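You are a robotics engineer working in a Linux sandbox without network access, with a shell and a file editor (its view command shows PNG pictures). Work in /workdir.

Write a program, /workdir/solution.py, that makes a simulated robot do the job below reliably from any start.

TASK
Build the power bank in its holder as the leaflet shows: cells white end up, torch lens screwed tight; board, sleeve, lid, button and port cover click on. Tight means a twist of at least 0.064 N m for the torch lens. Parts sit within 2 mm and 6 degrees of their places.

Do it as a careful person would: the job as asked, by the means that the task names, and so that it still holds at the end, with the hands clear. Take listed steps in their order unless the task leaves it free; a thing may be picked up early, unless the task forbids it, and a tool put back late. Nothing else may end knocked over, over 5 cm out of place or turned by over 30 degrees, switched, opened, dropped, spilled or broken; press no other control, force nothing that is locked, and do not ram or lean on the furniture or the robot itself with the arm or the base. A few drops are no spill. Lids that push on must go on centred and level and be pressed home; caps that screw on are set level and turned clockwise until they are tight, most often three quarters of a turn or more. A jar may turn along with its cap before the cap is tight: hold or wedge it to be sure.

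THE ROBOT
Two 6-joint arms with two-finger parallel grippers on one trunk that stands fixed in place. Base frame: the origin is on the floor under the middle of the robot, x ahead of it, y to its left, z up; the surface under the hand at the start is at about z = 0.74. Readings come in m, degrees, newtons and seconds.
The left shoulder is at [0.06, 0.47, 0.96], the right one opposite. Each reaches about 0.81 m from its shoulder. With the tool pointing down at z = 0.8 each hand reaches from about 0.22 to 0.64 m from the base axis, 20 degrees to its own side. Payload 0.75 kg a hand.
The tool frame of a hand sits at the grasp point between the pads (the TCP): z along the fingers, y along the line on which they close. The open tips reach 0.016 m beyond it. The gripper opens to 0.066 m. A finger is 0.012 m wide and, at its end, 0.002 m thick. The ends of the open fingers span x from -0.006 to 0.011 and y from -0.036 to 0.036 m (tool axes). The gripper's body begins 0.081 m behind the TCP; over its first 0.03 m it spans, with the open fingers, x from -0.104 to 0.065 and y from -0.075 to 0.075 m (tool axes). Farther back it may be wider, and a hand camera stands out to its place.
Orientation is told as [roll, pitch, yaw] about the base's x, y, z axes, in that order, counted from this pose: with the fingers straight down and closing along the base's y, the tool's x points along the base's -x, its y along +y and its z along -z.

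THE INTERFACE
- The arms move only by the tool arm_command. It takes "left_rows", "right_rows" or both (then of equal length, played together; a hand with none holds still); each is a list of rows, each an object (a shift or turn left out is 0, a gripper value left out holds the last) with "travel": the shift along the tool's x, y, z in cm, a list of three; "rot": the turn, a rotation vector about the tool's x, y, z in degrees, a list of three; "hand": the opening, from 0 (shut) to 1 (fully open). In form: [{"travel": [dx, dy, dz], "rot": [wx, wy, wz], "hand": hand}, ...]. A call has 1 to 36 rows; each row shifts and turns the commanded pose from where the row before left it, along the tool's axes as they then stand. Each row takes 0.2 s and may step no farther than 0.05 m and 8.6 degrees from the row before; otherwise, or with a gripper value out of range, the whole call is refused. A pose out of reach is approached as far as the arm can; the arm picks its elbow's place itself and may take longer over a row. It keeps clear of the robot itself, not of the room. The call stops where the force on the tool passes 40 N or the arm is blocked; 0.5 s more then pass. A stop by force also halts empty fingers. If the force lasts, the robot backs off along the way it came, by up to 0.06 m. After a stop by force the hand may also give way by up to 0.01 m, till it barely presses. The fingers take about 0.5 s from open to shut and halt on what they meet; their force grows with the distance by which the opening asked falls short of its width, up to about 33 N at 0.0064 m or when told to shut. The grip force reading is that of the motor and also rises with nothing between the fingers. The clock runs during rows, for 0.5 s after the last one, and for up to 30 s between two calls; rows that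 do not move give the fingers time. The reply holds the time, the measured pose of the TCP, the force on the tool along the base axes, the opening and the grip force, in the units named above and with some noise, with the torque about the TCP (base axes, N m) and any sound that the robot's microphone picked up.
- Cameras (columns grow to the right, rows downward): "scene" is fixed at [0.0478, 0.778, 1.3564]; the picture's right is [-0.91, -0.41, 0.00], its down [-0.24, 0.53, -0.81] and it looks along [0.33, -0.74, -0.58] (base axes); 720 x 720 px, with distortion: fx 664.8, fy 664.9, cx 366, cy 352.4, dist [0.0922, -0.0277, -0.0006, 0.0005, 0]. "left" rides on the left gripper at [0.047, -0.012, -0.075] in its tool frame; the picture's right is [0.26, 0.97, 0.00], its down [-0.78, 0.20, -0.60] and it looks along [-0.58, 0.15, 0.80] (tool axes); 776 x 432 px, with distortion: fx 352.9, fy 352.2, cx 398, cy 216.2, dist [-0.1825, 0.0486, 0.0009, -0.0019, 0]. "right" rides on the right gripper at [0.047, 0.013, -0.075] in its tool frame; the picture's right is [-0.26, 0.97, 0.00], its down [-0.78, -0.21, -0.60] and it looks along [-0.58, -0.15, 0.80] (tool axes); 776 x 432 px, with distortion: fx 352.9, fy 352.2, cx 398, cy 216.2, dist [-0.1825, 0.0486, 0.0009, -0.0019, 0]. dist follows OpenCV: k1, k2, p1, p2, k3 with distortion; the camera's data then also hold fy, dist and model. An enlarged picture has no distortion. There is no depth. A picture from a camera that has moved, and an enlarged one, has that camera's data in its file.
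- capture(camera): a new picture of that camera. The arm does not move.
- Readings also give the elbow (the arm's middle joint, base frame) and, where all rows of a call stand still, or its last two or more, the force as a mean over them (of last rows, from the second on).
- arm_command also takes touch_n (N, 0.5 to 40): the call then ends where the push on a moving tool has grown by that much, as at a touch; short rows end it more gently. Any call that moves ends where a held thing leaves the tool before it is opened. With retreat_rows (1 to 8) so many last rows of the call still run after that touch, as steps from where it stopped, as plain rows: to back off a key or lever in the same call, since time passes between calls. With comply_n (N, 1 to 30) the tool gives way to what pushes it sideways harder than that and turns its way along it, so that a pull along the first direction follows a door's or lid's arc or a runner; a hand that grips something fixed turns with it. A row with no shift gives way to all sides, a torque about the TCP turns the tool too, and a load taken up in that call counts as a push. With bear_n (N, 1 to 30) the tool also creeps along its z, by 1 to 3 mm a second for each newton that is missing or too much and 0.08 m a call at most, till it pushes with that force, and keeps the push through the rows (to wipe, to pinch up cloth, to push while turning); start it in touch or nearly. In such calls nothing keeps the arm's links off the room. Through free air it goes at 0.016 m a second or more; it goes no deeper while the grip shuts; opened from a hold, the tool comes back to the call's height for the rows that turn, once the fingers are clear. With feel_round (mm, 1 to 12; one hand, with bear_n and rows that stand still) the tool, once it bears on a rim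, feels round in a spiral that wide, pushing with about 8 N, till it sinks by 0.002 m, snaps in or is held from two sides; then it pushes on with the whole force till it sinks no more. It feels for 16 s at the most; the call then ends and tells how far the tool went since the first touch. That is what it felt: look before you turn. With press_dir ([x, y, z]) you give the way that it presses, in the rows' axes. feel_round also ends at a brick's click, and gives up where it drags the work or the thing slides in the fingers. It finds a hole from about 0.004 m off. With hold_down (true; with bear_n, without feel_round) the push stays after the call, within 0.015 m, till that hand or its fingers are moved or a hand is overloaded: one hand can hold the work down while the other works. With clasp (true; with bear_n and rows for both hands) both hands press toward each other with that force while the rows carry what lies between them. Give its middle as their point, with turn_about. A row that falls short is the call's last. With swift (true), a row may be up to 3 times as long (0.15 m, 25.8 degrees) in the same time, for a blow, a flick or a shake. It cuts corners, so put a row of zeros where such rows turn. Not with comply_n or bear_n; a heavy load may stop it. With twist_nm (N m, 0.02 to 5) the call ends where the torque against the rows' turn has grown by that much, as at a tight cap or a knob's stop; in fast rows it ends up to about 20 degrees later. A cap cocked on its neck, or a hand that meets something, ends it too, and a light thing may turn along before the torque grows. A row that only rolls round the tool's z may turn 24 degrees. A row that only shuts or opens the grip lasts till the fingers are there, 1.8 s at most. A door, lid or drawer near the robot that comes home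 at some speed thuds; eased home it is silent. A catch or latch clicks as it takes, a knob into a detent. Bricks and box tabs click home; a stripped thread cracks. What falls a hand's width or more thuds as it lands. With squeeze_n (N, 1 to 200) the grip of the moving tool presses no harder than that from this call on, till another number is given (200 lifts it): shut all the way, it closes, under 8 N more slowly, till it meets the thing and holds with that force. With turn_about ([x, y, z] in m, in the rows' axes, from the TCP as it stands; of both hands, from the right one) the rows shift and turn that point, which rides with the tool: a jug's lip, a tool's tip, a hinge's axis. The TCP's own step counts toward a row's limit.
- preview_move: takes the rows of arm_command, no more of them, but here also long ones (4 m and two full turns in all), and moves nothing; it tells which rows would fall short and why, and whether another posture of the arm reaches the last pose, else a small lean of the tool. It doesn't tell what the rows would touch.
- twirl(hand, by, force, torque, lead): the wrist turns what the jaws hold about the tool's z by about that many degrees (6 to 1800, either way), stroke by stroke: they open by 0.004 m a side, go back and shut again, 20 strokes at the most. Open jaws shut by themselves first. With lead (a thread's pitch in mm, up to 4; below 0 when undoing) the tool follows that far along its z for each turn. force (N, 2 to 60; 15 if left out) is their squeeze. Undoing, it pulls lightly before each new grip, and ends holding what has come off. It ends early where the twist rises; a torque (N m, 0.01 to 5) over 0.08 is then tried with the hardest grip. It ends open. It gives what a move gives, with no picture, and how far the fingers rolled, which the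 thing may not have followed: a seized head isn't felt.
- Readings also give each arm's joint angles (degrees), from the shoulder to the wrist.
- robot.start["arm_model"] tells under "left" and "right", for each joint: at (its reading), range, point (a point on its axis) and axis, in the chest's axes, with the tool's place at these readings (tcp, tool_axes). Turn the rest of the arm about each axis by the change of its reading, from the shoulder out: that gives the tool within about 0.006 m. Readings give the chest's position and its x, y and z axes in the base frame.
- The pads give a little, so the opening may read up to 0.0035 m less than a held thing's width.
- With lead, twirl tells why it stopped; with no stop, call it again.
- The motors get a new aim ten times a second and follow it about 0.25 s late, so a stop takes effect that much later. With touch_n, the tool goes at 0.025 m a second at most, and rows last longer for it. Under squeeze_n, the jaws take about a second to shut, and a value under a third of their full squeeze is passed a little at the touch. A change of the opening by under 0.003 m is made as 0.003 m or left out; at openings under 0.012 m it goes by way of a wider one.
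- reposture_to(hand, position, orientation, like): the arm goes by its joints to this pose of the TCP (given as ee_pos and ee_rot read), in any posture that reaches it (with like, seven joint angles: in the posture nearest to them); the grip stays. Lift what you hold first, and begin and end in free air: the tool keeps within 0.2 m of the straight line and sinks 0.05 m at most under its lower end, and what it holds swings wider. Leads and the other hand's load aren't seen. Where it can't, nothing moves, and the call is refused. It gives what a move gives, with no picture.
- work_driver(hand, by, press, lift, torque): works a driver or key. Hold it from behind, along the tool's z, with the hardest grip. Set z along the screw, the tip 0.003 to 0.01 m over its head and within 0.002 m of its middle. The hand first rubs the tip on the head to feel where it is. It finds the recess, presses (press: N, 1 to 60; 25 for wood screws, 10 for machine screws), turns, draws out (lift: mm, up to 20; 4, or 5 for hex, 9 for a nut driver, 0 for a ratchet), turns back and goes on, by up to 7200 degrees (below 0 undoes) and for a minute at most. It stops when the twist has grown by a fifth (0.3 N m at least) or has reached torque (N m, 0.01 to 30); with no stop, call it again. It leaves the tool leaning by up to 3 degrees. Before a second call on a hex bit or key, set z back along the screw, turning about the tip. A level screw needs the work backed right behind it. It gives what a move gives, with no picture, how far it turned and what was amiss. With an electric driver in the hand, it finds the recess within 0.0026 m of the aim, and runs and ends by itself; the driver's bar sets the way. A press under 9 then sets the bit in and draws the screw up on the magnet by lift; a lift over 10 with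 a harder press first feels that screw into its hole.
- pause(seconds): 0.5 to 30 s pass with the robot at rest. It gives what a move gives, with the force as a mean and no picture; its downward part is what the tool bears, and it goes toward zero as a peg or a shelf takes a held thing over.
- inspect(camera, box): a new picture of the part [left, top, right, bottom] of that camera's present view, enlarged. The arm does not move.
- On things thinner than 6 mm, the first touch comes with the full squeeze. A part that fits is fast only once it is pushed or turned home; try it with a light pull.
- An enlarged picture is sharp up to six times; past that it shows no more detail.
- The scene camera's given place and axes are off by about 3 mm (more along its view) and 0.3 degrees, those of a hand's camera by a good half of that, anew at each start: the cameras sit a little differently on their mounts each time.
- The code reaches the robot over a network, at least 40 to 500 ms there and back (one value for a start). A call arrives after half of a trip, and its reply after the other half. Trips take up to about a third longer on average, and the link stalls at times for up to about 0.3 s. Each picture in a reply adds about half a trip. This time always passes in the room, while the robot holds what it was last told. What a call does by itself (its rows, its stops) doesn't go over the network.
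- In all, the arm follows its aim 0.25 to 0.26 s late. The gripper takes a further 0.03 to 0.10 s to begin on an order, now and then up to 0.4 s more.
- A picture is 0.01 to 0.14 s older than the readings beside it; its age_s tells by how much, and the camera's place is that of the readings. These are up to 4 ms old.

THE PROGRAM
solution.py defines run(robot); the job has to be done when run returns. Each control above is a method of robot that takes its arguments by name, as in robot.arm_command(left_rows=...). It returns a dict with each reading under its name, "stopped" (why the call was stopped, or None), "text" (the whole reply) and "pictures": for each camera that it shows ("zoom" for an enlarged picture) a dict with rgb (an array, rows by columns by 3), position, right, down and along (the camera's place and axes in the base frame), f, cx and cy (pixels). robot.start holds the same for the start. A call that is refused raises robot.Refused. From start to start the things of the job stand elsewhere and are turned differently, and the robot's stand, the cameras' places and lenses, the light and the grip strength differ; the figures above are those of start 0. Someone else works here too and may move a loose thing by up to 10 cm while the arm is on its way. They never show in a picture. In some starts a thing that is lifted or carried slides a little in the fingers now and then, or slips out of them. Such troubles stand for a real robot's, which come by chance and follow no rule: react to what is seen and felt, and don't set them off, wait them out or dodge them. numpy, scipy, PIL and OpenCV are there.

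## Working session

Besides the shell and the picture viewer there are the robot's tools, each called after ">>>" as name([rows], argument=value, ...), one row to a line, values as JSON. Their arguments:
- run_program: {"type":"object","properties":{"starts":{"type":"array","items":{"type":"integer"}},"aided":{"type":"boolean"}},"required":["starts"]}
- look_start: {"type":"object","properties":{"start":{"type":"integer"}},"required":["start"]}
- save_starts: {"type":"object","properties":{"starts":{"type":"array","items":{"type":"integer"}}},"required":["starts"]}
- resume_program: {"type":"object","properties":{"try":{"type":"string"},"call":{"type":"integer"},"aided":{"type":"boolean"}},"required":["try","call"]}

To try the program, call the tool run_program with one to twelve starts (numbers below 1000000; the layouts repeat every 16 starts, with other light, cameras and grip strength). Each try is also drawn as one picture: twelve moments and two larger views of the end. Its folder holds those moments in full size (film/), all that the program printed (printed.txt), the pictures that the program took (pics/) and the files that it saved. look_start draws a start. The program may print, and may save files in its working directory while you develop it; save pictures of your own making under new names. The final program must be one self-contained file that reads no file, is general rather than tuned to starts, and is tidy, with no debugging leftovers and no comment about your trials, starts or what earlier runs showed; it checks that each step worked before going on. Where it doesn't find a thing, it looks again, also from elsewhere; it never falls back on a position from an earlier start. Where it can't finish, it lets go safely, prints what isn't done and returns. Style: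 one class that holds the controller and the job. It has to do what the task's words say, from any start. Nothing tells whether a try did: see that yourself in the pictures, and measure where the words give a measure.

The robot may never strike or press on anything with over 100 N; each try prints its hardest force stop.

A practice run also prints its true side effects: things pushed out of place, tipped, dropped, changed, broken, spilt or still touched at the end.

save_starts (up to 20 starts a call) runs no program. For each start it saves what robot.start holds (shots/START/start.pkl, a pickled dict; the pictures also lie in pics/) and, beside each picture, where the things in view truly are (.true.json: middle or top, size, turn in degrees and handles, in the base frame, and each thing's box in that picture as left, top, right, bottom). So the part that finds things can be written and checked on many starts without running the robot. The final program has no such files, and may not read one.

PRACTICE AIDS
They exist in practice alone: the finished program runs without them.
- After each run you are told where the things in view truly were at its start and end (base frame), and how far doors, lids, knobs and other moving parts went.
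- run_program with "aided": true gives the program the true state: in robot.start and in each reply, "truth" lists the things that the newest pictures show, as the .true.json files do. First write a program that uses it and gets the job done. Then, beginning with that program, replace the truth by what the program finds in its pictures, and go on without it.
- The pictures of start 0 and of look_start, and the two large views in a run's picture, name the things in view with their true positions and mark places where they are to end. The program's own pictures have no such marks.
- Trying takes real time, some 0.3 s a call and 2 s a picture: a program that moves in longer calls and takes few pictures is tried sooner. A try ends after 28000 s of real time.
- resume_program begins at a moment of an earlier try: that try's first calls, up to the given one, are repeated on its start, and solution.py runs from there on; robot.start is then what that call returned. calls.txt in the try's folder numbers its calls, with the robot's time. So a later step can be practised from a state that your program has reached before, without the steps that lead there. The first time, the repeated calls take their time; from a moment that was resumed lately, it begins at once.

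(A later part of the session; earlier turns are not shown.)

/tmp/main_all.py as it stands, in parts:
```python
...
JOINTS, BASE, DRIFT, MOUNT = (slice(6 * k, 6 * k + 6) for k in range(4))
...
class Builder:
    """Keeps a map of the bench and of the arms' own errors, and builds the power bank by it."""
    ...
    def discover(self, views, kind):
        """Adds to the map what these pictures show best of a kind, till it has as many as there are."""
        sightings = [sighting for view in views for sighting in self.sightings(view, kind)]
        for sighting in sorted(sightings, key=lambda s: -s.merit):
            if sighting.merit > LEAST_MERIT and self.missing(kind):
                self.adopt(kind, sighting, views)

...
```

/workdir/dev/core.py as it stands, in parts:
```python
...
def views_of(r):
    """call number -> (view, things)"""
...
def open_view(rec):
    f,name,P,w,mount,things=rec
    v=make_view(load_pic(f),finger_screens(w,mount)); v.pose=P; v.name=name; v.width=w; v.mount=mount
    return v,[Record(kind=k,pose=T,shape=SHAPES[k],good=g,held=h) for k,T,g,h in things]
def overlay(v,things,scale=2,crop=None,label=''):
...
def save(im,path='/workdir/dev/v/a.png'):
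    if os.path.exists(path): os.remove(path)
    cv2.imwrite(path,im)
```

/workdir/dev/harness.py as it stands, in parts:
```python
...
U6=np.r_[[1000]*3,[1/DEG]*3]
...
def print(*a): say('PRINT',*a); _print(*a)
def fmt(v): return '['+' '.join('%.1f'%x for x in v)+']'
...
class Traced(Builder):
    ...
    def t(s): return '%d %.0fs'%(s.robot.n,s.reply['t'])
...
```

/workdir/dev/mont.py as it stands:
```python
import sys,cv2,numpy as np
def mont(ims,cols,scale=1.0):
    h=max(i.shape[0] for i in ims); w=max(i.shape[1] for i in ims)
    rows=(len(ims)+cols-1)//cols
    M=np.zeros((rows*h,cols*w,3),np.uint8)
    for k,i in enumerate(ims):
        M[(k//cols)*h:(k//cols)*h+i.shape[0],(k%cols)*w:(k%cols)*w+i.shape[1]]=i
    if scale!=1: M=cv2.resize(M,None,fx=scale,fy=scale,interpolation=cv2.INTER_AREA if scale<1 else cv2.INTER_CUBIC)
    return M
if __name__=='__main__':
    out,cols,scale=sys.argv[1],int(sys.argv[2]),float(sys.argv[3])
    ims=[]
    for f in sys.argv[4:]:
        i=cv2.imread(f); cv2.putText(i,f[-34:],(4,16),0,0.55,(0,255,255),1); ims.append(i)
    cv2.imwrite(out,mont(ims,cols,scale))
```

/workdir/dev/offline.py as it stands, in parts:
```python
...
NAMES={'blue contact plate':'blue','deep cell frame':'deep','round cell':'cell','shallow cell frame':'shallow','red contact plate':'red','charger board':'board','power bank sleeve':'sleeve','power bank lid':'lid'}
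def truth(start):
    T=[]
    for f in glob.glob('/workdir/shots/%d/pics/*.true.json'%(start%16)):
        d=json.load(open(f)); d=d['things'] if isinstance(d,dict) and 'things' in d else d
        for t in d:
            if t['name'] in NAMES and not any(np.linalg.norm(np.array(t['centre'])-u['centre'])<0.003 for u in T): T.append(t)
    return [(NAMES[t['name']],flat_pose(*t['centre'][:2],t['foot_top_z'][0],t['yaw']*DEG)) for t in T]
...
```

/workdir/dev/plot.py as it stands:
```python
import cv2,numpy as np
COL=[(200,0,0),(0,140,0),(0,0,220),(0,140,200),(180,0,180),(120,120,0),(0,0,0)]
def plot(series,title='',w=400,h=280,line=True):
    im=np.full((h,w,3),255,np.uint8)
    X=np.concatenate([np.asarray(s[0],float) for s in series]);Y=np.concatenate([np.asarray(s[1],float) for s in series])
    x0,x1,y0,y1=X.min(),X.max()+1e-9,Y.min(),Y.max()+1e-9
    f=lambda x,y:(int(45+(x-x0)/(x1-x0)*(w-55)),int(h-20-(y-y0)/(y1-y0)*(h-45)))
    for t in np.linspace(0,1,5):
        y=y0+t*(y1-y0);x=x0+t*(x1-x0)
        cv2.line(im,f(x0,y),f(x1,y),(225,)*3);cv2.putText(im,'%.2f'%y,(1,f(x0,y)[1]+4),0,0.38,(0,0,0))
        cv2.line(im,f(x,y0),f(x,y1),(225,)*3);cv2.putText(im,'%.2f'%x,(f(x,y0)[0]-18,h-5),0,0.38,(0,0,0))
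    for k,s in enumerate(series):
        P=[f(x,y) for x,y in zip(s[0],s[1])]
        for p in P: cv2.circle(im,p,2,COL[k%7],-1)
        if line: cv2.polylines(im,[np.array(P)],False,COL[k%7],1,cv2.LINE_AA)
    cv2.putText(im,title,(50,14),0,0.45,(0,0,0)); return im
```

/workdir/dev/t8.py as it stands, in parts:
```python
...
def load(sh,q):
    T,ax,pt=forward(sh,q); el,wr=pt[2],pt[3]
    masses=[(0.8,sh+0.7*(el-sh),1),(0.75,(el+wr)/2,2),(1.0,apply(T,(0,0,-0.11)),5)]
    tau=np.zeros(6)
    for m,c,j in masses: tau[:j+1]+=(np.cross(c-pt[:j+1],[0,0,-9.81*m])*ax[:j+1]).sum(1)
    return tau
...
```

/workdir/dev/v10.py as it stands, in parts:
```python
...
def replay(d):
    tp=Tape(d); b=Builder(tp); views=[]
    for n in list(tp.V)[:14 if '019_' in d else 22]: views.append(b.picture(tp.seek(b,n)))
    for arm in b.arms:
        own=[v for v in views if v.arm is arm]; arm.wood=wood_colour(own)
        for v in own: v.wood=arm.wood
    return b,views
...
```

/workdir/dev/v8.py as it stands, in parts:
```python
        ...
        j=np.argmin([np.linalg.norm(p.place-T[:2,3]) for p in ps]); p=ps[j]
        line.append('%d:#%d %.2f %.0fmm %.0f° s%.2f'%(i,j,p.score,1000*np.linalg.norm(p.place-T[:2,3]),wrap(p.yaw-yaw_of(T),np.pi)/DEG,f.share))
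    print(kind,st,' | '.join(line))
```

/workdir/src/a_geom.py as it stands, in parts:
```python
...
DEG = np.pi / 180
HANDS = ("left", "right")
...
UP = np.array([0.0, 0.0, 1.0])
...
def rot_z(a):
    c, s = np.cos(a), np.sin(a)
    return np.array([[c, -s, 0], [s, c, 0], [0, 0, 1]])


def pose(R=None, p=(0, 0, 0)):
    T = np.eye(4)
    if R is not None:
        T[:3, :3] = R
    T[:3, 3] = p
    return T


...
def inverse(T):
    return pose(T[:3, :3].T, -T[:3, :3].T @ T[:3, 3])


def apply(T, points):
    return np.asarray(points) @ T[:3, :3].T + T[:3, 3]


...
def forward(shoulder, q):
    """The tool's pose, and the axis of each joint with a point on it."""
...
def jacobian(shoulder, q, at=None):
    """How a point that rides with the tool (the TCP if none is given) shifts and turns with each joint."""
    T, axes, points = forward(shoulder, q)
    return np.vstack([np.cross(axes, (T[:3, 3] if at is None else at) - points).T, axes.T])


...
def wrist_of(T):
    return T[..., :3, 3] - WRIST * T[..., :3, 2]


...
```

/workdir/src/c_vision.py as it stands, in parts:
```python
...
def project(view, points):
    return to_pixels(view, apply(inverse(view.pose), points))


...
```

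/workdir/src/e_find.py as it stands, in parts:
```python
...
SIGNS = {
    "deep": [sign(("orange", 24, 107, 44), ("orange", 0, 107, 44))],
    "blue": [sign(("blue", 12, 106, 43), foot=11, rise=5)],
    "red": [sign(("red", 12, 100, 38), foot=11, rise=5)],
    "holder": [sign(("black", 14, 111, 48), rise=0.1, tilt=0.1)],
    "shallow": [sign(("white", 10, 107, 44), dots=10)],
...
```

```bash
cd /workdir; cat > dev/k11.py <<'E'
import sys; sys.path.insert(0,'/workdir/dev')
from core import *
from plot import plot
ims=[]; ALL=[]
for d in sorted(glob.glob('runs/025*')):
    O=pickle.load(open(d+'/out.pkl','rb'))
    for h in HANDS:
        R=[o for o in O if o[0]==h]; 
        if not R: continue
        sh=R[0][6]; S=[o for o in R if o[1][0]=='sag']
        E=np.array([(o[4]-o[2])/DEG for o in S]); sg=np.array([o[1][1] for o in S]); G=np.array([jacobian(sh,o[2],wrist_of(forward(sh,o[2])[0])+0.07*forward(sh,o[2])[0][:3,2])[2] for o in S])
        txt=''
        for j in range(6):
            X=np.c_[np.ones(len(S)),-sg[:,j],-G[:,j]][:,:3 if j in(1,2,3,4) else 2]; b=np.linalg.lstsq(X,E[:,j],rcond=None)[0]; txt+=' | %s ~%.2f'%(b,np.std(E[:,j]-X@b))
        print(d[-2:],h[0],txt); ALL.append((E,sg,G))
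        T=[o for o in R if o[1][0]=='tap']; out=[]
        for k in range(0,len(T)-4,5):
            D=[]
            for o in T[k:k+5]:
                g=forward(sh,o[2])[0]; P=apply(g,(0,0,0.01))-0.03*UP; loc=apply(inverse(g),P); J=jacobian(sh,o[2],P); dd=J@(o[4]-o[2]); z=dd[2]; dd=dd-J[:,1]*dd[2]/J[2,1]
                Rz=rot_z(o[2][0]); D.append(np.r_[(dd[:3]@Rz)[:2]*1000,z*1000,dd[3:]@Rz/DEG])
            D=np.array(D); out.append(np.r_[T[k][2][2]/DEG,D.mean(0),D.std(0,ddof=1)])
        out=np.array(out); print('  mean of means',out[:,1:7].mean(0),'sd of means',out[:,1:7].std(0),'within',np.sqrt((out[:,7:]**2).mean(0)))
        if h=='left' and d[-1]=='8': print(out[np.argsort(out[:,0])].round(1))
for j in (1,2,4):
    ims.append(plot([(np.concatenate([-G[sg[:,j]==s,j] for E,sg,G in ALL]),np.concatenate([E[sg[:,j]==s,j] for E,sg,G in ALL])) for s in(1,-1)],'j%d'%j,w=440,h=330,line=False))
save(mont(ims,3))
E
python3 dev/k11.py
```

```text
18 l  | [0.17 0.06] ~0.18 | [-0.86  0.74  4.11] ~0.29 | [-1.6   0.3   6.38] ~0.47 | [-0.16  0.13  0.  ] ~0.33 | [0.28 0.21 2.1 ] ~0.30 | [0.29 0.1 ] ~0.40
  mean of means [-2.06  1.13 -3.55 -0.02  0.23  0.02] sd of means [1.   0.57 1.69 0.05 0.13 0.07] within [0.64 0.35 1.04 0.07 0.12 0.14]
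[[ 52.   -1.1   0.8  -5.1   0.    0.2  -0.1   1.1   0.1   1.2   0.1   0.1   0. ]
 [ 60.4  -2.7   0.6  -8.   -0.    0.5   0.1   0.7   0.4   2.7   0.1   0.2   0.2]
 [ 62.7  -1.5   0.7  -3.7  -0.1   0.2  -0.1   0.6   0.2   0.9   0.    0.1   0.1]
 [ 68.2  -1.3   0.2  -4.6   0.    0.1   0.1   1.1   0.3   1.    0.1   0.1   0. ]
 [ 86.   -0.4   2.   -1.6  -0.    0.1   0.    0.5   0.1   0.5   0.    0.1   0. ]
 [ 92.8  -3.1   1.   -2.7  -0.1   0.3   0.    0.8   0.4   0.6   0.1   0.1   0.2]
 [ 98.2  -3.2   0.6  -4.3  -0.    0.5  -0.1   0.8   0.3   0.6   0.1   0.2   0. ]
 [ 99.9  -2.4   1.2  -4.3  -0.    0.3   0.    0.4   0.3   0.5   0.1   0.1   0.2]
 [103.1  -3.7   1.5  -4.4  -0.    0.3  -0.1   0.4   0.3   1.    0.1   0.1   0.2]
 [107.1  -1.9   1.8  -2.2   0.1   0.1   0.1   0.2   0.5   0.7   0.1   0.1   0.1]
 [108.6  -1.1   0.4  -2.7   0.    0.1   0.    0.5   0.3   0.7   0.1   0.1   0.2]
 [123.8  -2.8   1.9  -1.7  -0.1   0.1   0.1   0.4   0.4   1.1   0.1   0.1   0.1]
 [127.3  -0.7   1.4  -2.1  -0.1   0.2   0.1   0.2   0.6   0.6   0.1   0.1   0.1]
 [129.6  -2.8   1.8  -2.2  -0.    0.2   0.    0.4   0.3   0.4   0.    0.1   0.1]]
18 r  | [-0.05  0.07] ~0.17 | [-0.13  0.67  2.8 ] ~0.22 | [0.51 0.41 0.59] ~0.30 | [ 0.03  0.06 -0.  ] ~0.34 | [-0.17  0.17 -1.86] ~0.30 | [-0.    0.12] ~0.39
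  mean of means [-2.01 -0.36 -6.09  0.01 -0.11 -0.07] sd of means [0.62 0.65 1.68 0.09 0.15 0.11] within [0.47 0.48 1.12 0.09 0.09 0.1 ]
19 l  | [-0.11  0.09] ~0.20 | [-0.02  0.77  2.57] ~0.26 | [-0.74  0.34  3.24] ~0.40 | [0.22 0.14 0.  ] ~0.29 | [ 0.17  0.23 -0.31] ~0.29 | [-0.22  0.08] ~0.34
  mean of means [-0.83  0.05 -4.32  0.13  0.12  0.02] sd of means [0.66 0.47 2.89 0.12 0.06 0.16] within [0.54 0.41 1.17 0.09 0.11 0.1 ]
19 r  | [-0.19  0.07] ~0.17 | [-0.16  0.68  2.05] ~0.29 | [0.38 0.42 1.2 ] ~0.40 | [ 0.28  0.13 -0.  ] ~0.75 | [0.01 0.24 3.88] ~0.27 | [-0.51  0.12] ~0.83
  mean of means [-3.19 -1.35 -3.62 -0.03  0.2   0.1 ] sd of means [1.02 0.94 0.97 0.06 0.14 0.09] within [0.56 0.38 1.02 0.1  0.1  0.15]
```

View /workdir/dev/v/a.png

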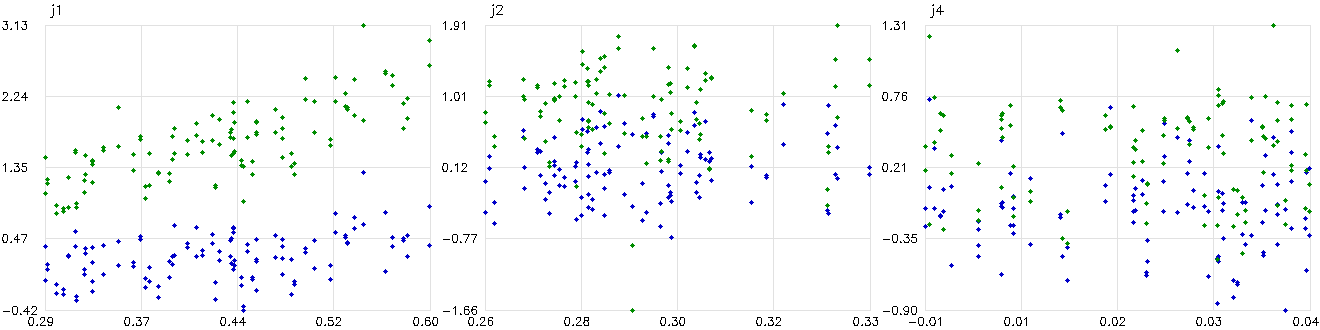

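```bash
cd /workdir; python3 - <<'E'
import sys; sys.path.insert(0,'/workdir/dev')
from core import *
ims=[]
for r,n in (('runs/021_start16',60),('runs/021_start19',62),('runs/021_start24',87),('runs/021_start30',62)):
    V=views_of(r); n=min(V,key=lambda m:abs(m-n)); v,th=open_view(V[n]); h=[t for t in th if t.kind=='holder'][0]
    c=project(v,apply(h.pose,np.array([[0,0,0.012]])))[0].astype(int); x0=int(np.clip(c[0]-165,0,776-330)); y0=int(np.clip(c[1]-120,0,432-240))
    v.rgb=(255*(v.rgb/255.)**0.55).astype(np.uint8); ims.append(overlay(v,th,2,(x0,y0,x0+330,y0+240),r[-2:]+' %d'%n))
save(mont(ims,2))
E
```

```text
(no output)
```

View /workdir/dev/v/a.png

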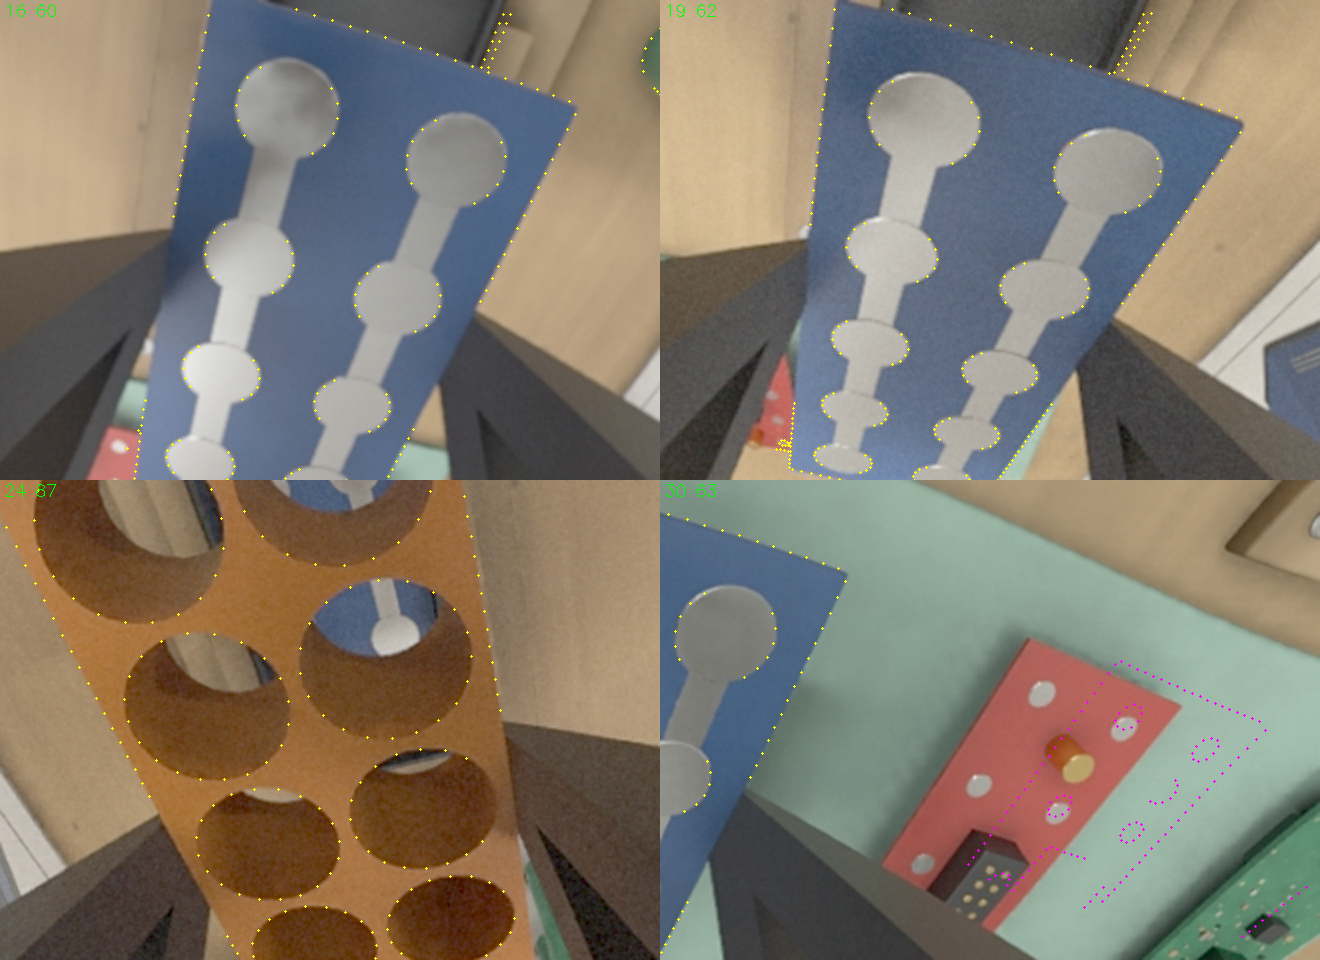

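```bash
cd /workdir; cat dev/offline.py | head -50; ls runs/021_start30 runs/021_start30/pics | head -30; grep -n "look" runs/021_start30/log.txt | sed -n 8,42p | cut -c1-150; tail -2 runs/021_start30/log.txt
```

```text
import sys; sys.path.insert(0,'/workdir/dev')
from core import *
NAMES={'blue contact plate':'blue','deep cell frame':'deep','round cell':'cell','shallow cell frame':'shallow','red contact plate':'red','charger board':'board','power bank sleeve':'sleeve','power bank lid':'lid'}
def truth(start):
    T=[]
    for f in glob.glob('/workdir/shots/%d/pics/*.true.json'%(start%16)):
        d=json.load(open(f)); d=d['things'] if isinstance(d,dict) and 'things' in d else d
        for t in d:
            if t['name'] in NAMES and not any(np.linalg.norm(np.array(t['centre'])-u['centre'])<0.003 for u in T): T.append(t)
    return [(NAMES[t['name']],flat_pose(*t['centre'][:2],t['foot_top_z'][0],t['yaw']*DEG)) for t in T]
class Tape:
    """plays back the pictures of a run"""
    Refused=ValueError
    def __init__(s,d):
        s.d=d; s.tape=loadall(d+'/tape.pkl'); s.start=s.tape[0][3]; s.V=views_of(d); s.n=0
    def seek(s,b,n):
        s.n=n; b.reply=[t[3] for t in s.tape if t[0]<n and t[1]!='capture'][-1]
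        return [a for a in b.arms if a.name==s.V[n][1]][0]
    def capture(s,camera): return dict(pictures={camera:load_pic(s.V[s.n][0])})
runs/021_start30:
calls.txt
ck_blue.pkl
ck_cell.pkl
ck_deep.pkl
ck_end.pkl
film
film.png
log.txt
pics
printed.txt
solution.py
tape.pkl
views.pkl

runs/021_start30/pics:
000_left.json
000_left.png
000_right.json
000_right.png
000_scene.json
000_scene.png
004_left.json
004_left.png
006_left.json
006_left.png
009_left.json
009_left.png
011_left.json
011_left.png
14:73 130s look l blue:239/0.94/0 red?:216/0.25/9 shallow?:84/0.10/1 sleeve?:113/0.35/18 lid?:296/0.23/9 board?:194/0.30/53 
17:75 137s look l deep:283/1.00/5 cover?:48/0.48/1 
18:77 140s look l deep:292/1.00/1 
19:79 142s look l deep:292/1.00/0 
22:83 147s look l deep:263/0.95/0 hand[-0.0 0.5 -0.0 0.1 0.0 0.1]
23:85 155s look l deep:263/0.94/0 red?:49/0.16/1 sleeve?:100/0.33/17 lid?:236/0.25/18 board?:124/0.12/0 hand[-0.0 0.5 0.0 0.1 0.0 0.1]
24:87 157s look l deep:263/0.96/0 red?:66/0.08/0 board?:198/0.35/50 hand[-0.1 0.6 0.0 0.0 -0.0 0.0]
25:89 159s look l deep:261/0.99/0 red?:72/0.07/0 board?:193/0.26/49 hand[-0.1 0.6 0.1 0.0 0.0 0.0]
31:105 180s look l deep:286/0.99/3 red?:143/0.25/11 shallow?:78/0.04/0 sleeve?:55/0.40/5 lid?:118/0.40/9 board?:198/0.39/41 
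34:110 199s look r rack:39/0.69/18 cell:89/0.97/17 
35:112 201s look r deep?:56/0.39/8 cell:93/0.96/14 
38:116 206s look r deep?:32/0.25/2 rack?:74/0.35/1 cell:65/0.97/1 hand[-0.6 -1.0 0.6 0.1 -0.2 0.0]
39:118 210s look r blue?:51/0.16/1 rack?:58/0.38/0 cell:66/1.00/2 lens?:57/0.14/1 hand[-0.3 -0.8 0.3 -0.0 -0.5 0.0]
40:120 213s look r blue?:39/0.15/4 holder?:63/0.13/4 cell:66/0.95/0 lens?:33/0.33/1 hand[-0.4 -0.9 0.5 -0.1 -0.7 0.1]
41:122 215s look r blue?:44/0.20/1 holder?:95/0.27/5 cell:66/0.94/0 button?:31/0.00/0 hand[-0.4 -0.8 0.4 -0.1 -0.9 0.1]
46:134 229s look r blue?:42/0.21/2 holder?:33/0.21/4 cell:69/0.87/0 button?:34/0.00/0 
49:137 243s look l deep?:59/0.25/0 red?:71/0.11/2 holder?:40/0.55/1 sleeve?:129/0.24/6 board?:196/0.19/7 cell:96/0.99/1 
50:139 245s look l deep?:56/0.16/0 red?:86/0.17/4 holder?:29/0.38/0 sleeve?:94/0.30/4 board?:190/0.05/0 cell:96/0.98/1 
53:144 251s look l cell:58/0.98/1 hand[0.5 0.5 0.1 -0.5 0.9 0.1]
54:146 258s look l deep?:124/0.37/28 holder?:48/0.42/4 cell:56/0.96/1 hand[0.2 0.6 0.3 -0.4 0.5 0.1]
55:148 260s look l deep?:141/0.18/20 holder?:58/0.45/8 cell:58/0.98/1 hand[0.6 0.4 -0.2 -0.2 0.6 0.1]
56:150 262s look l deep?:138/0.16/20 holder?:56/0.39/5 cell:58/0.98/0 hand[0.7 0.3 -0.4 -0.3 0.6 0.1]
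62:160 279s look l deep?:118/0.17/16 holder?:48/0.44/6 sleeve?:506/0.27/8 cell?:74/0.30/22 cell?:41/0.17/1 
63:162 281s look l deep?:95/0.17/11 red?:38/0.34/0 holder?:42/0.48/5 sleeve?:510/0.25/11 cell?:76/0.34/23 cell?:58/0.12/0 
65:164 286s look l red?:135/0.10/1 lid?:60/0.02/0 board?:83/0.28/2 cell?:76/0.25/1 
66:166 289s look l red?:169/0.31/26 board?:78/0.36/12 cell?:77/0.25/26 
67:168 292s look l board?:198/0.38/11 cell?:77/0.13/1 
68:170 295s look l  
69:172 297s look l  
70:174 299s look l  
71:176 301s look l cell?:60/0.05/0 
72:178 303s look l  
73:180 305s look l  
74:182 308s look l sleeve?:92/0.50/15 
75:184 310s look l sleeve?:67/0.48/7 
left err [-0.6 0.1 -0.5 -0.2 0.5 -3.4] [-2.9 -1.4 -1.6 -0.1 0.1 -0.0] [0.0 -0.0 -0.0 0.0 -0.0 -0.0] [-2.7 -0.5 1.3 0.1 0.1 -0.0]
right err [-2.4 0.2 -0.3 3.1 1.3 -0.6] [-2.5 -1.1 1.7 0.5 0.2 -0.1] [-0.0 0.0 -0.0 -0.0 -0.0 0.0] [0.2 0.8 -0.6 -0.2 0.1 0.0]
```

```bash
cd /workdir; cat dev/v10.py; python3 - <<'E'
import sys; sys.path.insert(0,'/workdir/dev')
from offline import *
for st in (30,24,29,16):
    n,d,reply=pickle.load(open('runs/021_start%d/ck_blue.pkl'%st,'rb')); T=truth(st); S=d['spread']
    print(st,[ (a.name,fmt(a.error[JOINTS]/DEG)) for a in d['arms']])
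    deep=[t for t in d['things'] if t.kind=='deep'][0]; txt=''
    for t in d['things']:
        c=[P for k,P in T if k==t.kind]
        if not c: continue
        P=min(c,key=lambda P:np.linalg.norm(P[:2,3]-t.pose[:2,3])); i,j=t.slot[:2],deep.slot[:2]
        rel=S[np.ix_(i,i)]+S[np.ix_(j,j)]-S[np.ix_(i,j)]-S[np.ix_(j,i)]
        txt+=' %s y%.0f %s±%.1f'%(t.kind[:4],P[1,3]*1000,fmt((t.pose[:2,3]-P[:2,3])*1000),np.sqrt(np.trace(rel))*1000)
    print(txt)
E
```

```text
# replays the survey of a run offline
import sys,time,resource; sys.path.insert(0,'/workdir/dev')
from offline import *
def replay(d):
    tp=Tape(d); b=Builder(tp); views=[]
    for n in list(tp.V)[:14 if '019_' in d else 22]: views.append(b.picture(tp.seek(b,n)))
    for arm in b.arms:
        own=[v for v in views if v.arm is arm]; arm.wood=wood_colour(own)
        for v in own: v.wood=arm.wood
    return b,views
if __name__=='__main__':
  for d in sys.argv[1:]:
    c=time.process_time(); b,views=replay(d)
    for k in SIGNS: b.discover(views,k)
    T=truth(int(d.split('start')[1])); err=[min(np.linalg.norm((t.pose-P)[:2,3]) for t in b.all_of(k))*1000 for k,P in T if b.all_of(k)]
    print(d,'missing',[(k,b.missing(k)) for k in SIGNS if b.missing(k)],'err %.0f %.0f'%(np.median(err),max(err)),'cpu %.0f'%(time.process_time()-c),'MB',resource.getrusage(0).ru_maxrss//1000,flush=True)
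30 [('left', '[-1.1 0.6 -1.0 0.1 1.0 -3.5]'), ('right', '[-2.3 0.3 -0.4 3.1 1.4 -0.6]')]
 deep y243 [-3.5 -5.0]±0.0 blue y-102 [7.2 -1.5]±1.9 red y-104 [6.9 -3.6]±2.0 shal y-257 [4.9 -8.6]±3.0 slee y-291 [3.7 -9.4]±3.0 boar y-106 [6.8 -5.7]±2.1 cell y104 [-6.9 -4.8]±1.0 cell y242 [-3.7 -7.0]±0.8 cell y205 [-5.1 -9.6]±1.4 cell y357 [-1.6 -6.3]±1.0 cell y255 [-3.3 -8.9]±1.2 cell y291 [-2.7 -8.9]±1.2 cell y327 [-1.7 -8.1]±1.2 cell y219 [-4.2 -8.1]±1.0 cell y3 [6.7 -12.6]±2.3 cell y255 [-3.5 -7.7]±1.0
24 [('left', '[0.4 -0.1 0.4 -3.4 -2.2 1.6]'), ('right', '[-0.7 -0.7 0.7 0.2 0.2 3.1]')]
 deep y-53 [0.6 -6.5]±0.0 blue y-206 [-1.0 -6.1]±0.9 red y-207 [-1.1 -6.6]±0.8 shal y-371 [-2.3 -5.5]±1.5 slee y-440 [-2.8 -9.8]±2.1 boar y-207 [-1.3 -7.8]±1.0 cell y239 [3.9 -5.3]±1.5 cell y223 [4.8 -8.4]±1.6 cell y92 [3.1 -8.1]±1.1 cell y164 [3.7 -7.0]±1.2 cell y92 [3.3 -7.2]±0.9 cell y128 [3.1 -7.2]±1.0 cell y55 [2.3 -6.7]±0.8 cell y127 [2.8 -6.1]±1.0 cell y164 [3.3 -6.4]±1.1 cell y91 [3.0 -5.9]±0.9
29 [('left', '[1.6 -0.2 0.1 -2.3 1.0 -4.6]'), ('right', '[1.0 -0.5 0.6 -0.3 1.6 -3.0]')]
 deep y143 [-17.0 1.4]±0.0 blue y-2 [-14.0 -0.6]±1.2 red y-5 [-14.2 0.3]±1.2 shal y-151 [-11.0 -0.1]±1.6 slee y-246 [-9.3 1.9]±2.2 boar y7 [4.4 12.0]±1.1 cell y257 [0.7 9.3]±0.9 cell y477 [-2.7 12.4]±2.1 cell y381 [-1.2 8.6]±1.5 cell y284 [0.9 10.2]±1.0 cell y321 [0.1 9.3]±1.2 cell y319 [-0.1 11.7]±1.4 cell y391 [-1.3 12.4]±1.7 cell y283 [0.6 11.2]±1.2 cell y355 [-0.8 12.0]±1.5 cell y319 [-0.1 11.2]±1.3
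16 [('left', '[0.3 0.5 0.4 -1.2 -0.2 -3.3]'), ('right', '[-0.2 1.1 -0.2 0.2 1.2 2.7]')]
 deep y190 [-2.0 -0.7]±0.0 blue y-58 [-2.0 -1.4]±1.2 red y-56 [-2.1 -1.6]±1.2 shal y-335 [-3.1 -1.4]±2.4 slee y-285 [-2.7 -2.3]±2.3 boar y-54 [-2.8 -1.8]±1.4 cell y298 [-1.4 -0.3]±0.8 cell y129 [-1.2 -0.9]±0.6 cell y423 [-1.5 0.5]±1.3 cell y416 [-0.3 -0.5]±1.6 cell y380 [0.1 -0.7]±1.5 cell y308 [-0.5 -1.0]±1.3 cell y151 [-1.3 -1.3]±1.1 cell y344 [-0.0 -0.6]±1.4 cell y307 [-0.7 -1.4]±1.1 cell y343 [-0.6 -0.4]±1.3
```

```bash
cd /workdir; cat > dev/v13.py <<'E'
import sys,time; sys.path.insert(0,'/workdir/dev')
from v10 import *
d=sys.argv[1]; b,views=replay(d); T=truth(int(d.split('start')[1]))
for i,v in enumerate(views): v.i=i
old=Builder.match
def match(s,view,thing,*a):
    f=old(s,view,thing,*a)
    if f and f.count>20 and (np.linalg.norm(f.twist[:3])>0.003 or not f.good): print('   ',view.i,view.arm.name[0],thing.kind,'good' if f.good else 'BAD ',f.count,f.whole,'%.2f %.0f'%(f.share,f.surprise),fmt(f.twist*U6),'sd %.1f'%(np.sqrt(np.trace(f.before[:3,:3]))*1000),'doubt' if f.doubt.any() else '')
    return f
Builder.match=match
for k in list(SIGNS)[:int(sys.argv[2])]:
    b.discover(views,k); print(k,' '.join('%s%s'%(t.kind[:2],fmt(min([t.pose[:2,3]-P[:2,3] for kk,P in T if kk==t.kind],key=np.linalg.norm)*1000)) for t in b.things if t.kind in NAMES.values()))
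E
python3 dev/v13.py runs/021_start29 9 | cut -c1-150 & python3 dev/v13.py runs/021_start30 6 > /tmp/o30; wait; cut -c1-150 /tmp/o30
```

```text
    19 r deep good 71 485 0.86 2 [-0.0 4.7 1.8 0.5 -0.1 0.0] sd 3.8 
    9 l deep good 292 463 0.86 4 [-3.5 -10.4 -2.8 1.5 -1.0 -4.6] sd 42.2 
    10 l deep good 425 432 0.62 12 [-0.1 -7.4 0.3 -1.7 -0.1 0.2] sd 2.9 
    1 l deep good 256 446 0.82 8 [-1.1 6.8 -5.0 0.9 -1.0 -0.5] sd 6.5 
    0 l deep BAD  193 444 0.47 0 [0.2 0.3 -0.6 -0.0 -0.0 0.0] sd 1.8 
deep de[-17.5 0.1]
    9 l blue BAD  88 247 0.20 22 [4.9 -0.1 0.3 -0.1 0.0 0.7] sd 2.7 
    10 l blue BAD  162 194 0.39 7 [2.6 1.0 -0.6 0.2 -0.2 0.2] sd 2.7 
    1 l blue BAD  80 268 0.26 6 [2.3 -1.4 3.0 -0.4 -0.0 0.3] sd 2.8 
    0 l blue BAD  95 215 0.48 12 [-1.1 3.4 -5.7 0.3 0.1 -0.3] sd 2.9 
blue de[-18.6 1.6] bl[-16.0 0.7]
    21 r red BAD  265 265 0.08 1 [-0.7 0.8 -0.7 0.2 -0.0 -0.1] sd 2.3 
    20 r red BAD  184 264 0.07 2 [-0.9 0.8 -1.0 0.2 -0.0 -0.1] sd 2.3 
    19 r red BAD  247 267 0.07 1 [-0.9 0.1 -0.4 0.1 -0.0 -0.1] sd 2.3 
    13 r red BAD  103 286 0.40 30 [1.8 -3.6 -7.1 0.4 -0.0 0.0] sd 2.7 
    14 r red BAD  133 286 0.09 0 [0.5 0.1 0.5 -0.0 -0.0 0.0] sd 2.8 
    10 l red BAD  206 265 0.09 2 [-1.0 0.1 -1.4 0.3 0.1 -0.2] sd 2.5 
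    9 l red BAD  267 267 0.06 2 [0.6 -0.9 2.1 -0.4 -0.0 0.1] sd 2.4 
    1 l red BAD  122 285 0.08 1 [1.1 0.2 0.3 -0.0 -0.0 0.2] sd 2.6 
    8 l red BAD  21 267 0.14 0 [0.6 -0.0 0.4 -0.1 -0.0 0.0] sd 2.6 
    2 l red BAD  93 287 0.48 16 [-0.5 3.5 -6.0 0.7 0.3 -0.1] sd 2.7 
red de[-18.1 1.9] bl[-15.4 1.1] re[-15.7 1.9]
    18 r holder BAD  178 201 0.29 6 [-0.6 1.9 1.8 0.2 -0.1 0.2] sd 2.0 
    21 r holder BAD  53 201 0.17 0 [-0.1 0.6 0.0 -0.0 0.0 0.1] sd 1.9 
holder de[-16.7 0.7] bl[-14.4 0.0] re[-14.7 0.6]
    10 l shallow BAD  109 350 0.09 0 [-0.7 0.0 -0.2 0.1 -0.0 -0.1] sd 2.5 
    9 l shallow BAD  193 350 0.36 32 [-7.3 -1.7 2.2 -0.1 0.2 -0.9] sd 2.5 
shallow de[-17.0 0.3] bl[-14.7 -0.5] re[-15.0 0.1] sh[-12.5 0.3]
    6 l rack BAD  25 295 0.28 0 [0.3 0.0 0.1 0.0 -0.0 -0.0] sd 1.2 
    18 r rack BAD  51 295 0.51 32 [1.4 -3.2 -7.2 -0.6 0.3 -0.3] sd 2.4 
rack de[-17.0 0.1] bl[-14.7 -0.6] re[-15.0 -0.1] sh[-12.5 0.2]
    8 l sleeve good 53 494 0.77 16 [2.3 -1.6 5.6 -0.5 -0.3 0.2] sd 2.6 
    7 l sleeve BAD  233 554 0.49 3 [1.0 -0.0 0.7 0.0 -0.3 0.0] sd 2.2 
sleeve de[-16.0 0.7] bl[-13.4 -1.2] re[-13.6 -0.5] sh[-10.8 -0.6] sl[-9.2 0.9]
    10 l lid BAD  57 308 0.00 0 [-0.0 0.0 -0.0 -0.0 -0.0 -0.0] sd 1.9 
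    9 l lid BAD  138 307 0.06 6 [-0.1 -1.3 2.4 -0.1 0.3 0.0] sd 1.8 
    9 l deep good 319 463 0.97 3 [0.5 5.0 1.9 0.5 0.0 -0.0] sd 3.7 
    21 r deep BAD  103 485 0.45 2 [11.7 1.5 -4.8 -0.1 -2.7 -0.2] sd 55.4 
    20 r deep good 287 485 0.84 3 [-4.5 -9.0 -10.9 -1.1 -2.8 1.0] sd 55.4 
deep de[-3.6 -2.8]
    12 r blue good 215 215 1.00 3 [3.2 -2.8 1.7 -0.7 -0.4 0.0] sd 5.1 
    9 l blue BAD  213 215 0.45 20 [0.6 -5.0 -0.1 0.7 0.2 0.1] sd 4.1 
    10 l blue BAD  78 268 0.38 15 [-6.7 -1.7 3.2 -0.5 -0.4 -0.8] sd 4.1 
    1 l blue BAD  83 215 0.37 1 [0.2 -1.2 2.6 -0.1 0.1 0.1] sd 4.0 
blue de[-5.0 -6.2] bl[6.3 -0.5]
    9 l red BAD  67 283 0.15 2 [0.8 -1.1 4.1 -0.5 0.1 0.1] sd 4.0 
    10 l red BAD  51 283 0.33 10 [-3.1 -4.0 5.7 -0.5 -0.2 -0.4] sd 4.1 
    8 l red BAD  232 285 0.28 20 [0.2 -5.0 -0.5 0.7 0.0 0.1] sd 4.1 
    2 l red BAD  126 285 0.25 1 [-1.1 -0.7 0.9 0.0 -0.1 -0.1] sd 4.1 
red de[-4.9 -6.1] bl[6.6 -0.2] re[6.3 -2.2]
    10 l holder BAD  245 245 0.14 25 [-4.1 -6.7 3.3 -0.3 -0.3 -0.8] sd 2.9 
    9 l holder BAD  245 245 0.18 25 [-3.7 -6.9 4.4 -0.4 -0.4 -0.8] sd 2.9 
    8 l holder BAD  247 247 0.33 16 [-2.0 -5.9 3.8 -0.5 -0.2 -0.5] sd 3.0 
    2 l holder BAD  44 201 0.48 2 [-0.6 -1.5 2.6 -0.3 -0.2 -0.1] sd 3.0 
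    7 l holder BAD  156 245 0.24 1 [-1.0 -0.1 -1.1 0.2 -0.0 -0.2] sd 3.2 
    3 l holder BAD  176 201 0.25 1 [-0.9 -1.3 1.9 -0.3 -0.1 -0.1] sd 3.2 
    8 l holder BAD  247 247 0.33 15 [-1.9 -5.8 3.7 -0.5 -0.2 -0.5] sd 3.0 
    7 l holder BAD  156 245 0.25 1 [-1.1 -0.2 -1.2 0.2 -0.0 -0.2] sd 3.2 
    9 l holder BAD  245 245 0.18 25 [-3.7 -6.9 4.4 -0.5 -0.4 -0.8] sd 3.0 
    2 l holder BAD  44 201 0.50 2 [-0.8 -1.6 2.5 -0.3 -0.2 -0.2] sd 3.1 
    3 l holder BAD  176 201 0.26 1 [-0.9 -1.4 2.0 -0.3 -0.1 -0.1] sd 3.2 
    10 l holder BAD  245 245 0.14 25 [-4.1 -6.7 3.3 -0.3 -0.3 -0.8] sd 3.0 
    8 l holder good 245 245 0.86 6 [-0.5 0.9 2.9 -0.1 -0.1 0.1] sd 2.0 
    19 r holder BAD  201 201 0.17 18 [2.1 4.5 1.5 -0.1 -0.1 0.6] sd 2.4 
    20 r holder BAD  99 200 0.03 0 [0.3 0.7 -0.2 -0.0 0.0 0.1] sd 2.4 
    18 r holder BAD  23 200 0.17 0 [0.1 0.6 -0.2 0.0 0.0 0.1] sd 2.5 
    21 r holder BAD  183 200 0.19 17 [1.2 4.6 1.2 -0.1 -0.1 0.5] sd 2.5 
    13 r holder BAD  33 201 0.00 0 [-0.0 -0.0 -0.1 -0.0 0.0 -0.0] sd 2.6 
    14 r holder BAD  138 201 0.07 7 [-1.5 1.3 3.0 0.1 -0.2 -0.0] sd 2.7 
holder de[-3.5 -7.9] bl[7.3 -1.8] re[7.0 -3.9]
    9 l shallow good 250 350 0.86 15 [-1.7 -8.8 0.4 1.5 0.5 -0.6] sd 4.8 doubt
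shallow de[-3.1 -7.1] bl[7.3 -2.6] re[7.0 -4.8] sh[2.3 -9.9]
    19 r rack BAD  207 295 0.07 1 [-0.8 0.3 -0.8 -0.1 0.1 0.1] sd 2.0 
    18 r rack BAD  106 295 0.05 1 [0.3 0.5 0.8 0.0 -0.1 -0.0] sd 2.1 
rack de[-3.3 -6.8] bl[7.2 -2.4] re[6.8 -4.6] sh[2.4 -9.9]Traceback (most recent call last):
  File "/workdir/dev/v13.py", line 12, in <module>
    b.discover(views,k); print(k,' '.join('%s%s'%(t.kind[:2],fmt(min([t.pose[:2,3]-P[:2,3] for kk,P in T if kk==t.kind],key=np.linalg.norm)*1000)) for t in b.things if t.kind in NAMES.values()))
                                 ~~~~~~~~^^^^^^^^^^^^^^^^^^^^^^^^^^^^^^^^^^^^^^^^^^^^^^^^^^^^^^^^^^^^^^^^^^^^^^^^^^^^^^^^^^^^^^^^^^^^^^^^^^^^^^^^^^^^^^^^^^^^^^^^^^^^^^^^^^^^^^^^^^^^^^^^^^^^^^^^
  File "/workdir/dev/v13.py", line 12, in <genexpr>
    b.discover(views,k); print(k,' '.join('%s%s'%(t.kind[:2],fmt(min([t.pose[:2,3]-P[:2,3] for kk,P in T if kk==t.kind],key=np.linalg.norm)*1000)) for t in b.things if t.kind in NAMES.values()))
                                                                 ~~~^^^^^^^^^^^^^^^^^^^^^^^^^^^^^^^^^^^^^^^^^^^^^^^^^^^^^^^^^^^^^^^^^^^^^^^
ValueError: min() iterable argument is empty
```

```bash
cd /workdir; ls; wc -l src/*.py dev/harness.py dev/shapes2.py; cat mk.sh; ls runs | tail -30
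```

```text
__pycache__
dev
mk.sh
old
pics
runs
shots
solution.py
src
start0
  195 src/a_geom.py
   94 src/b_shapes.py
  271 src/c_vision.py
  117 src/d_parts.py
  115 src/e_find.py
  457 src/f_main.py
  334 src/g_job.py
   74 dev/harness.py
   43 dev/shapes2.py
 1700 total
#!/bin/bash
# usage: mk.sh dev/files...
cd /workdir; cat src/a_geom.py src/b_shapes.py dev/shapes2.py src/c_vision.py src/d_parts.py $(ls src/e_*.py 2>/dev/null) src/f_main.py src/g_job.py "$@" > solution.py; python3 -m py_compile solution.py
017_start1
018_start1
019_start16
019_start18
019_start19
019_start20
019_start21
019_start23
019_start24
019_start26
019_start27
019_start29
020_start16
020_start18
020_start19
020_start24
020_start29
020_start30
021_start16
021_start18
021_start19
021_start24
021_start29
021_start30
022_start18
022_start19
023_start18
024_start18
025_start18
025_start19
```

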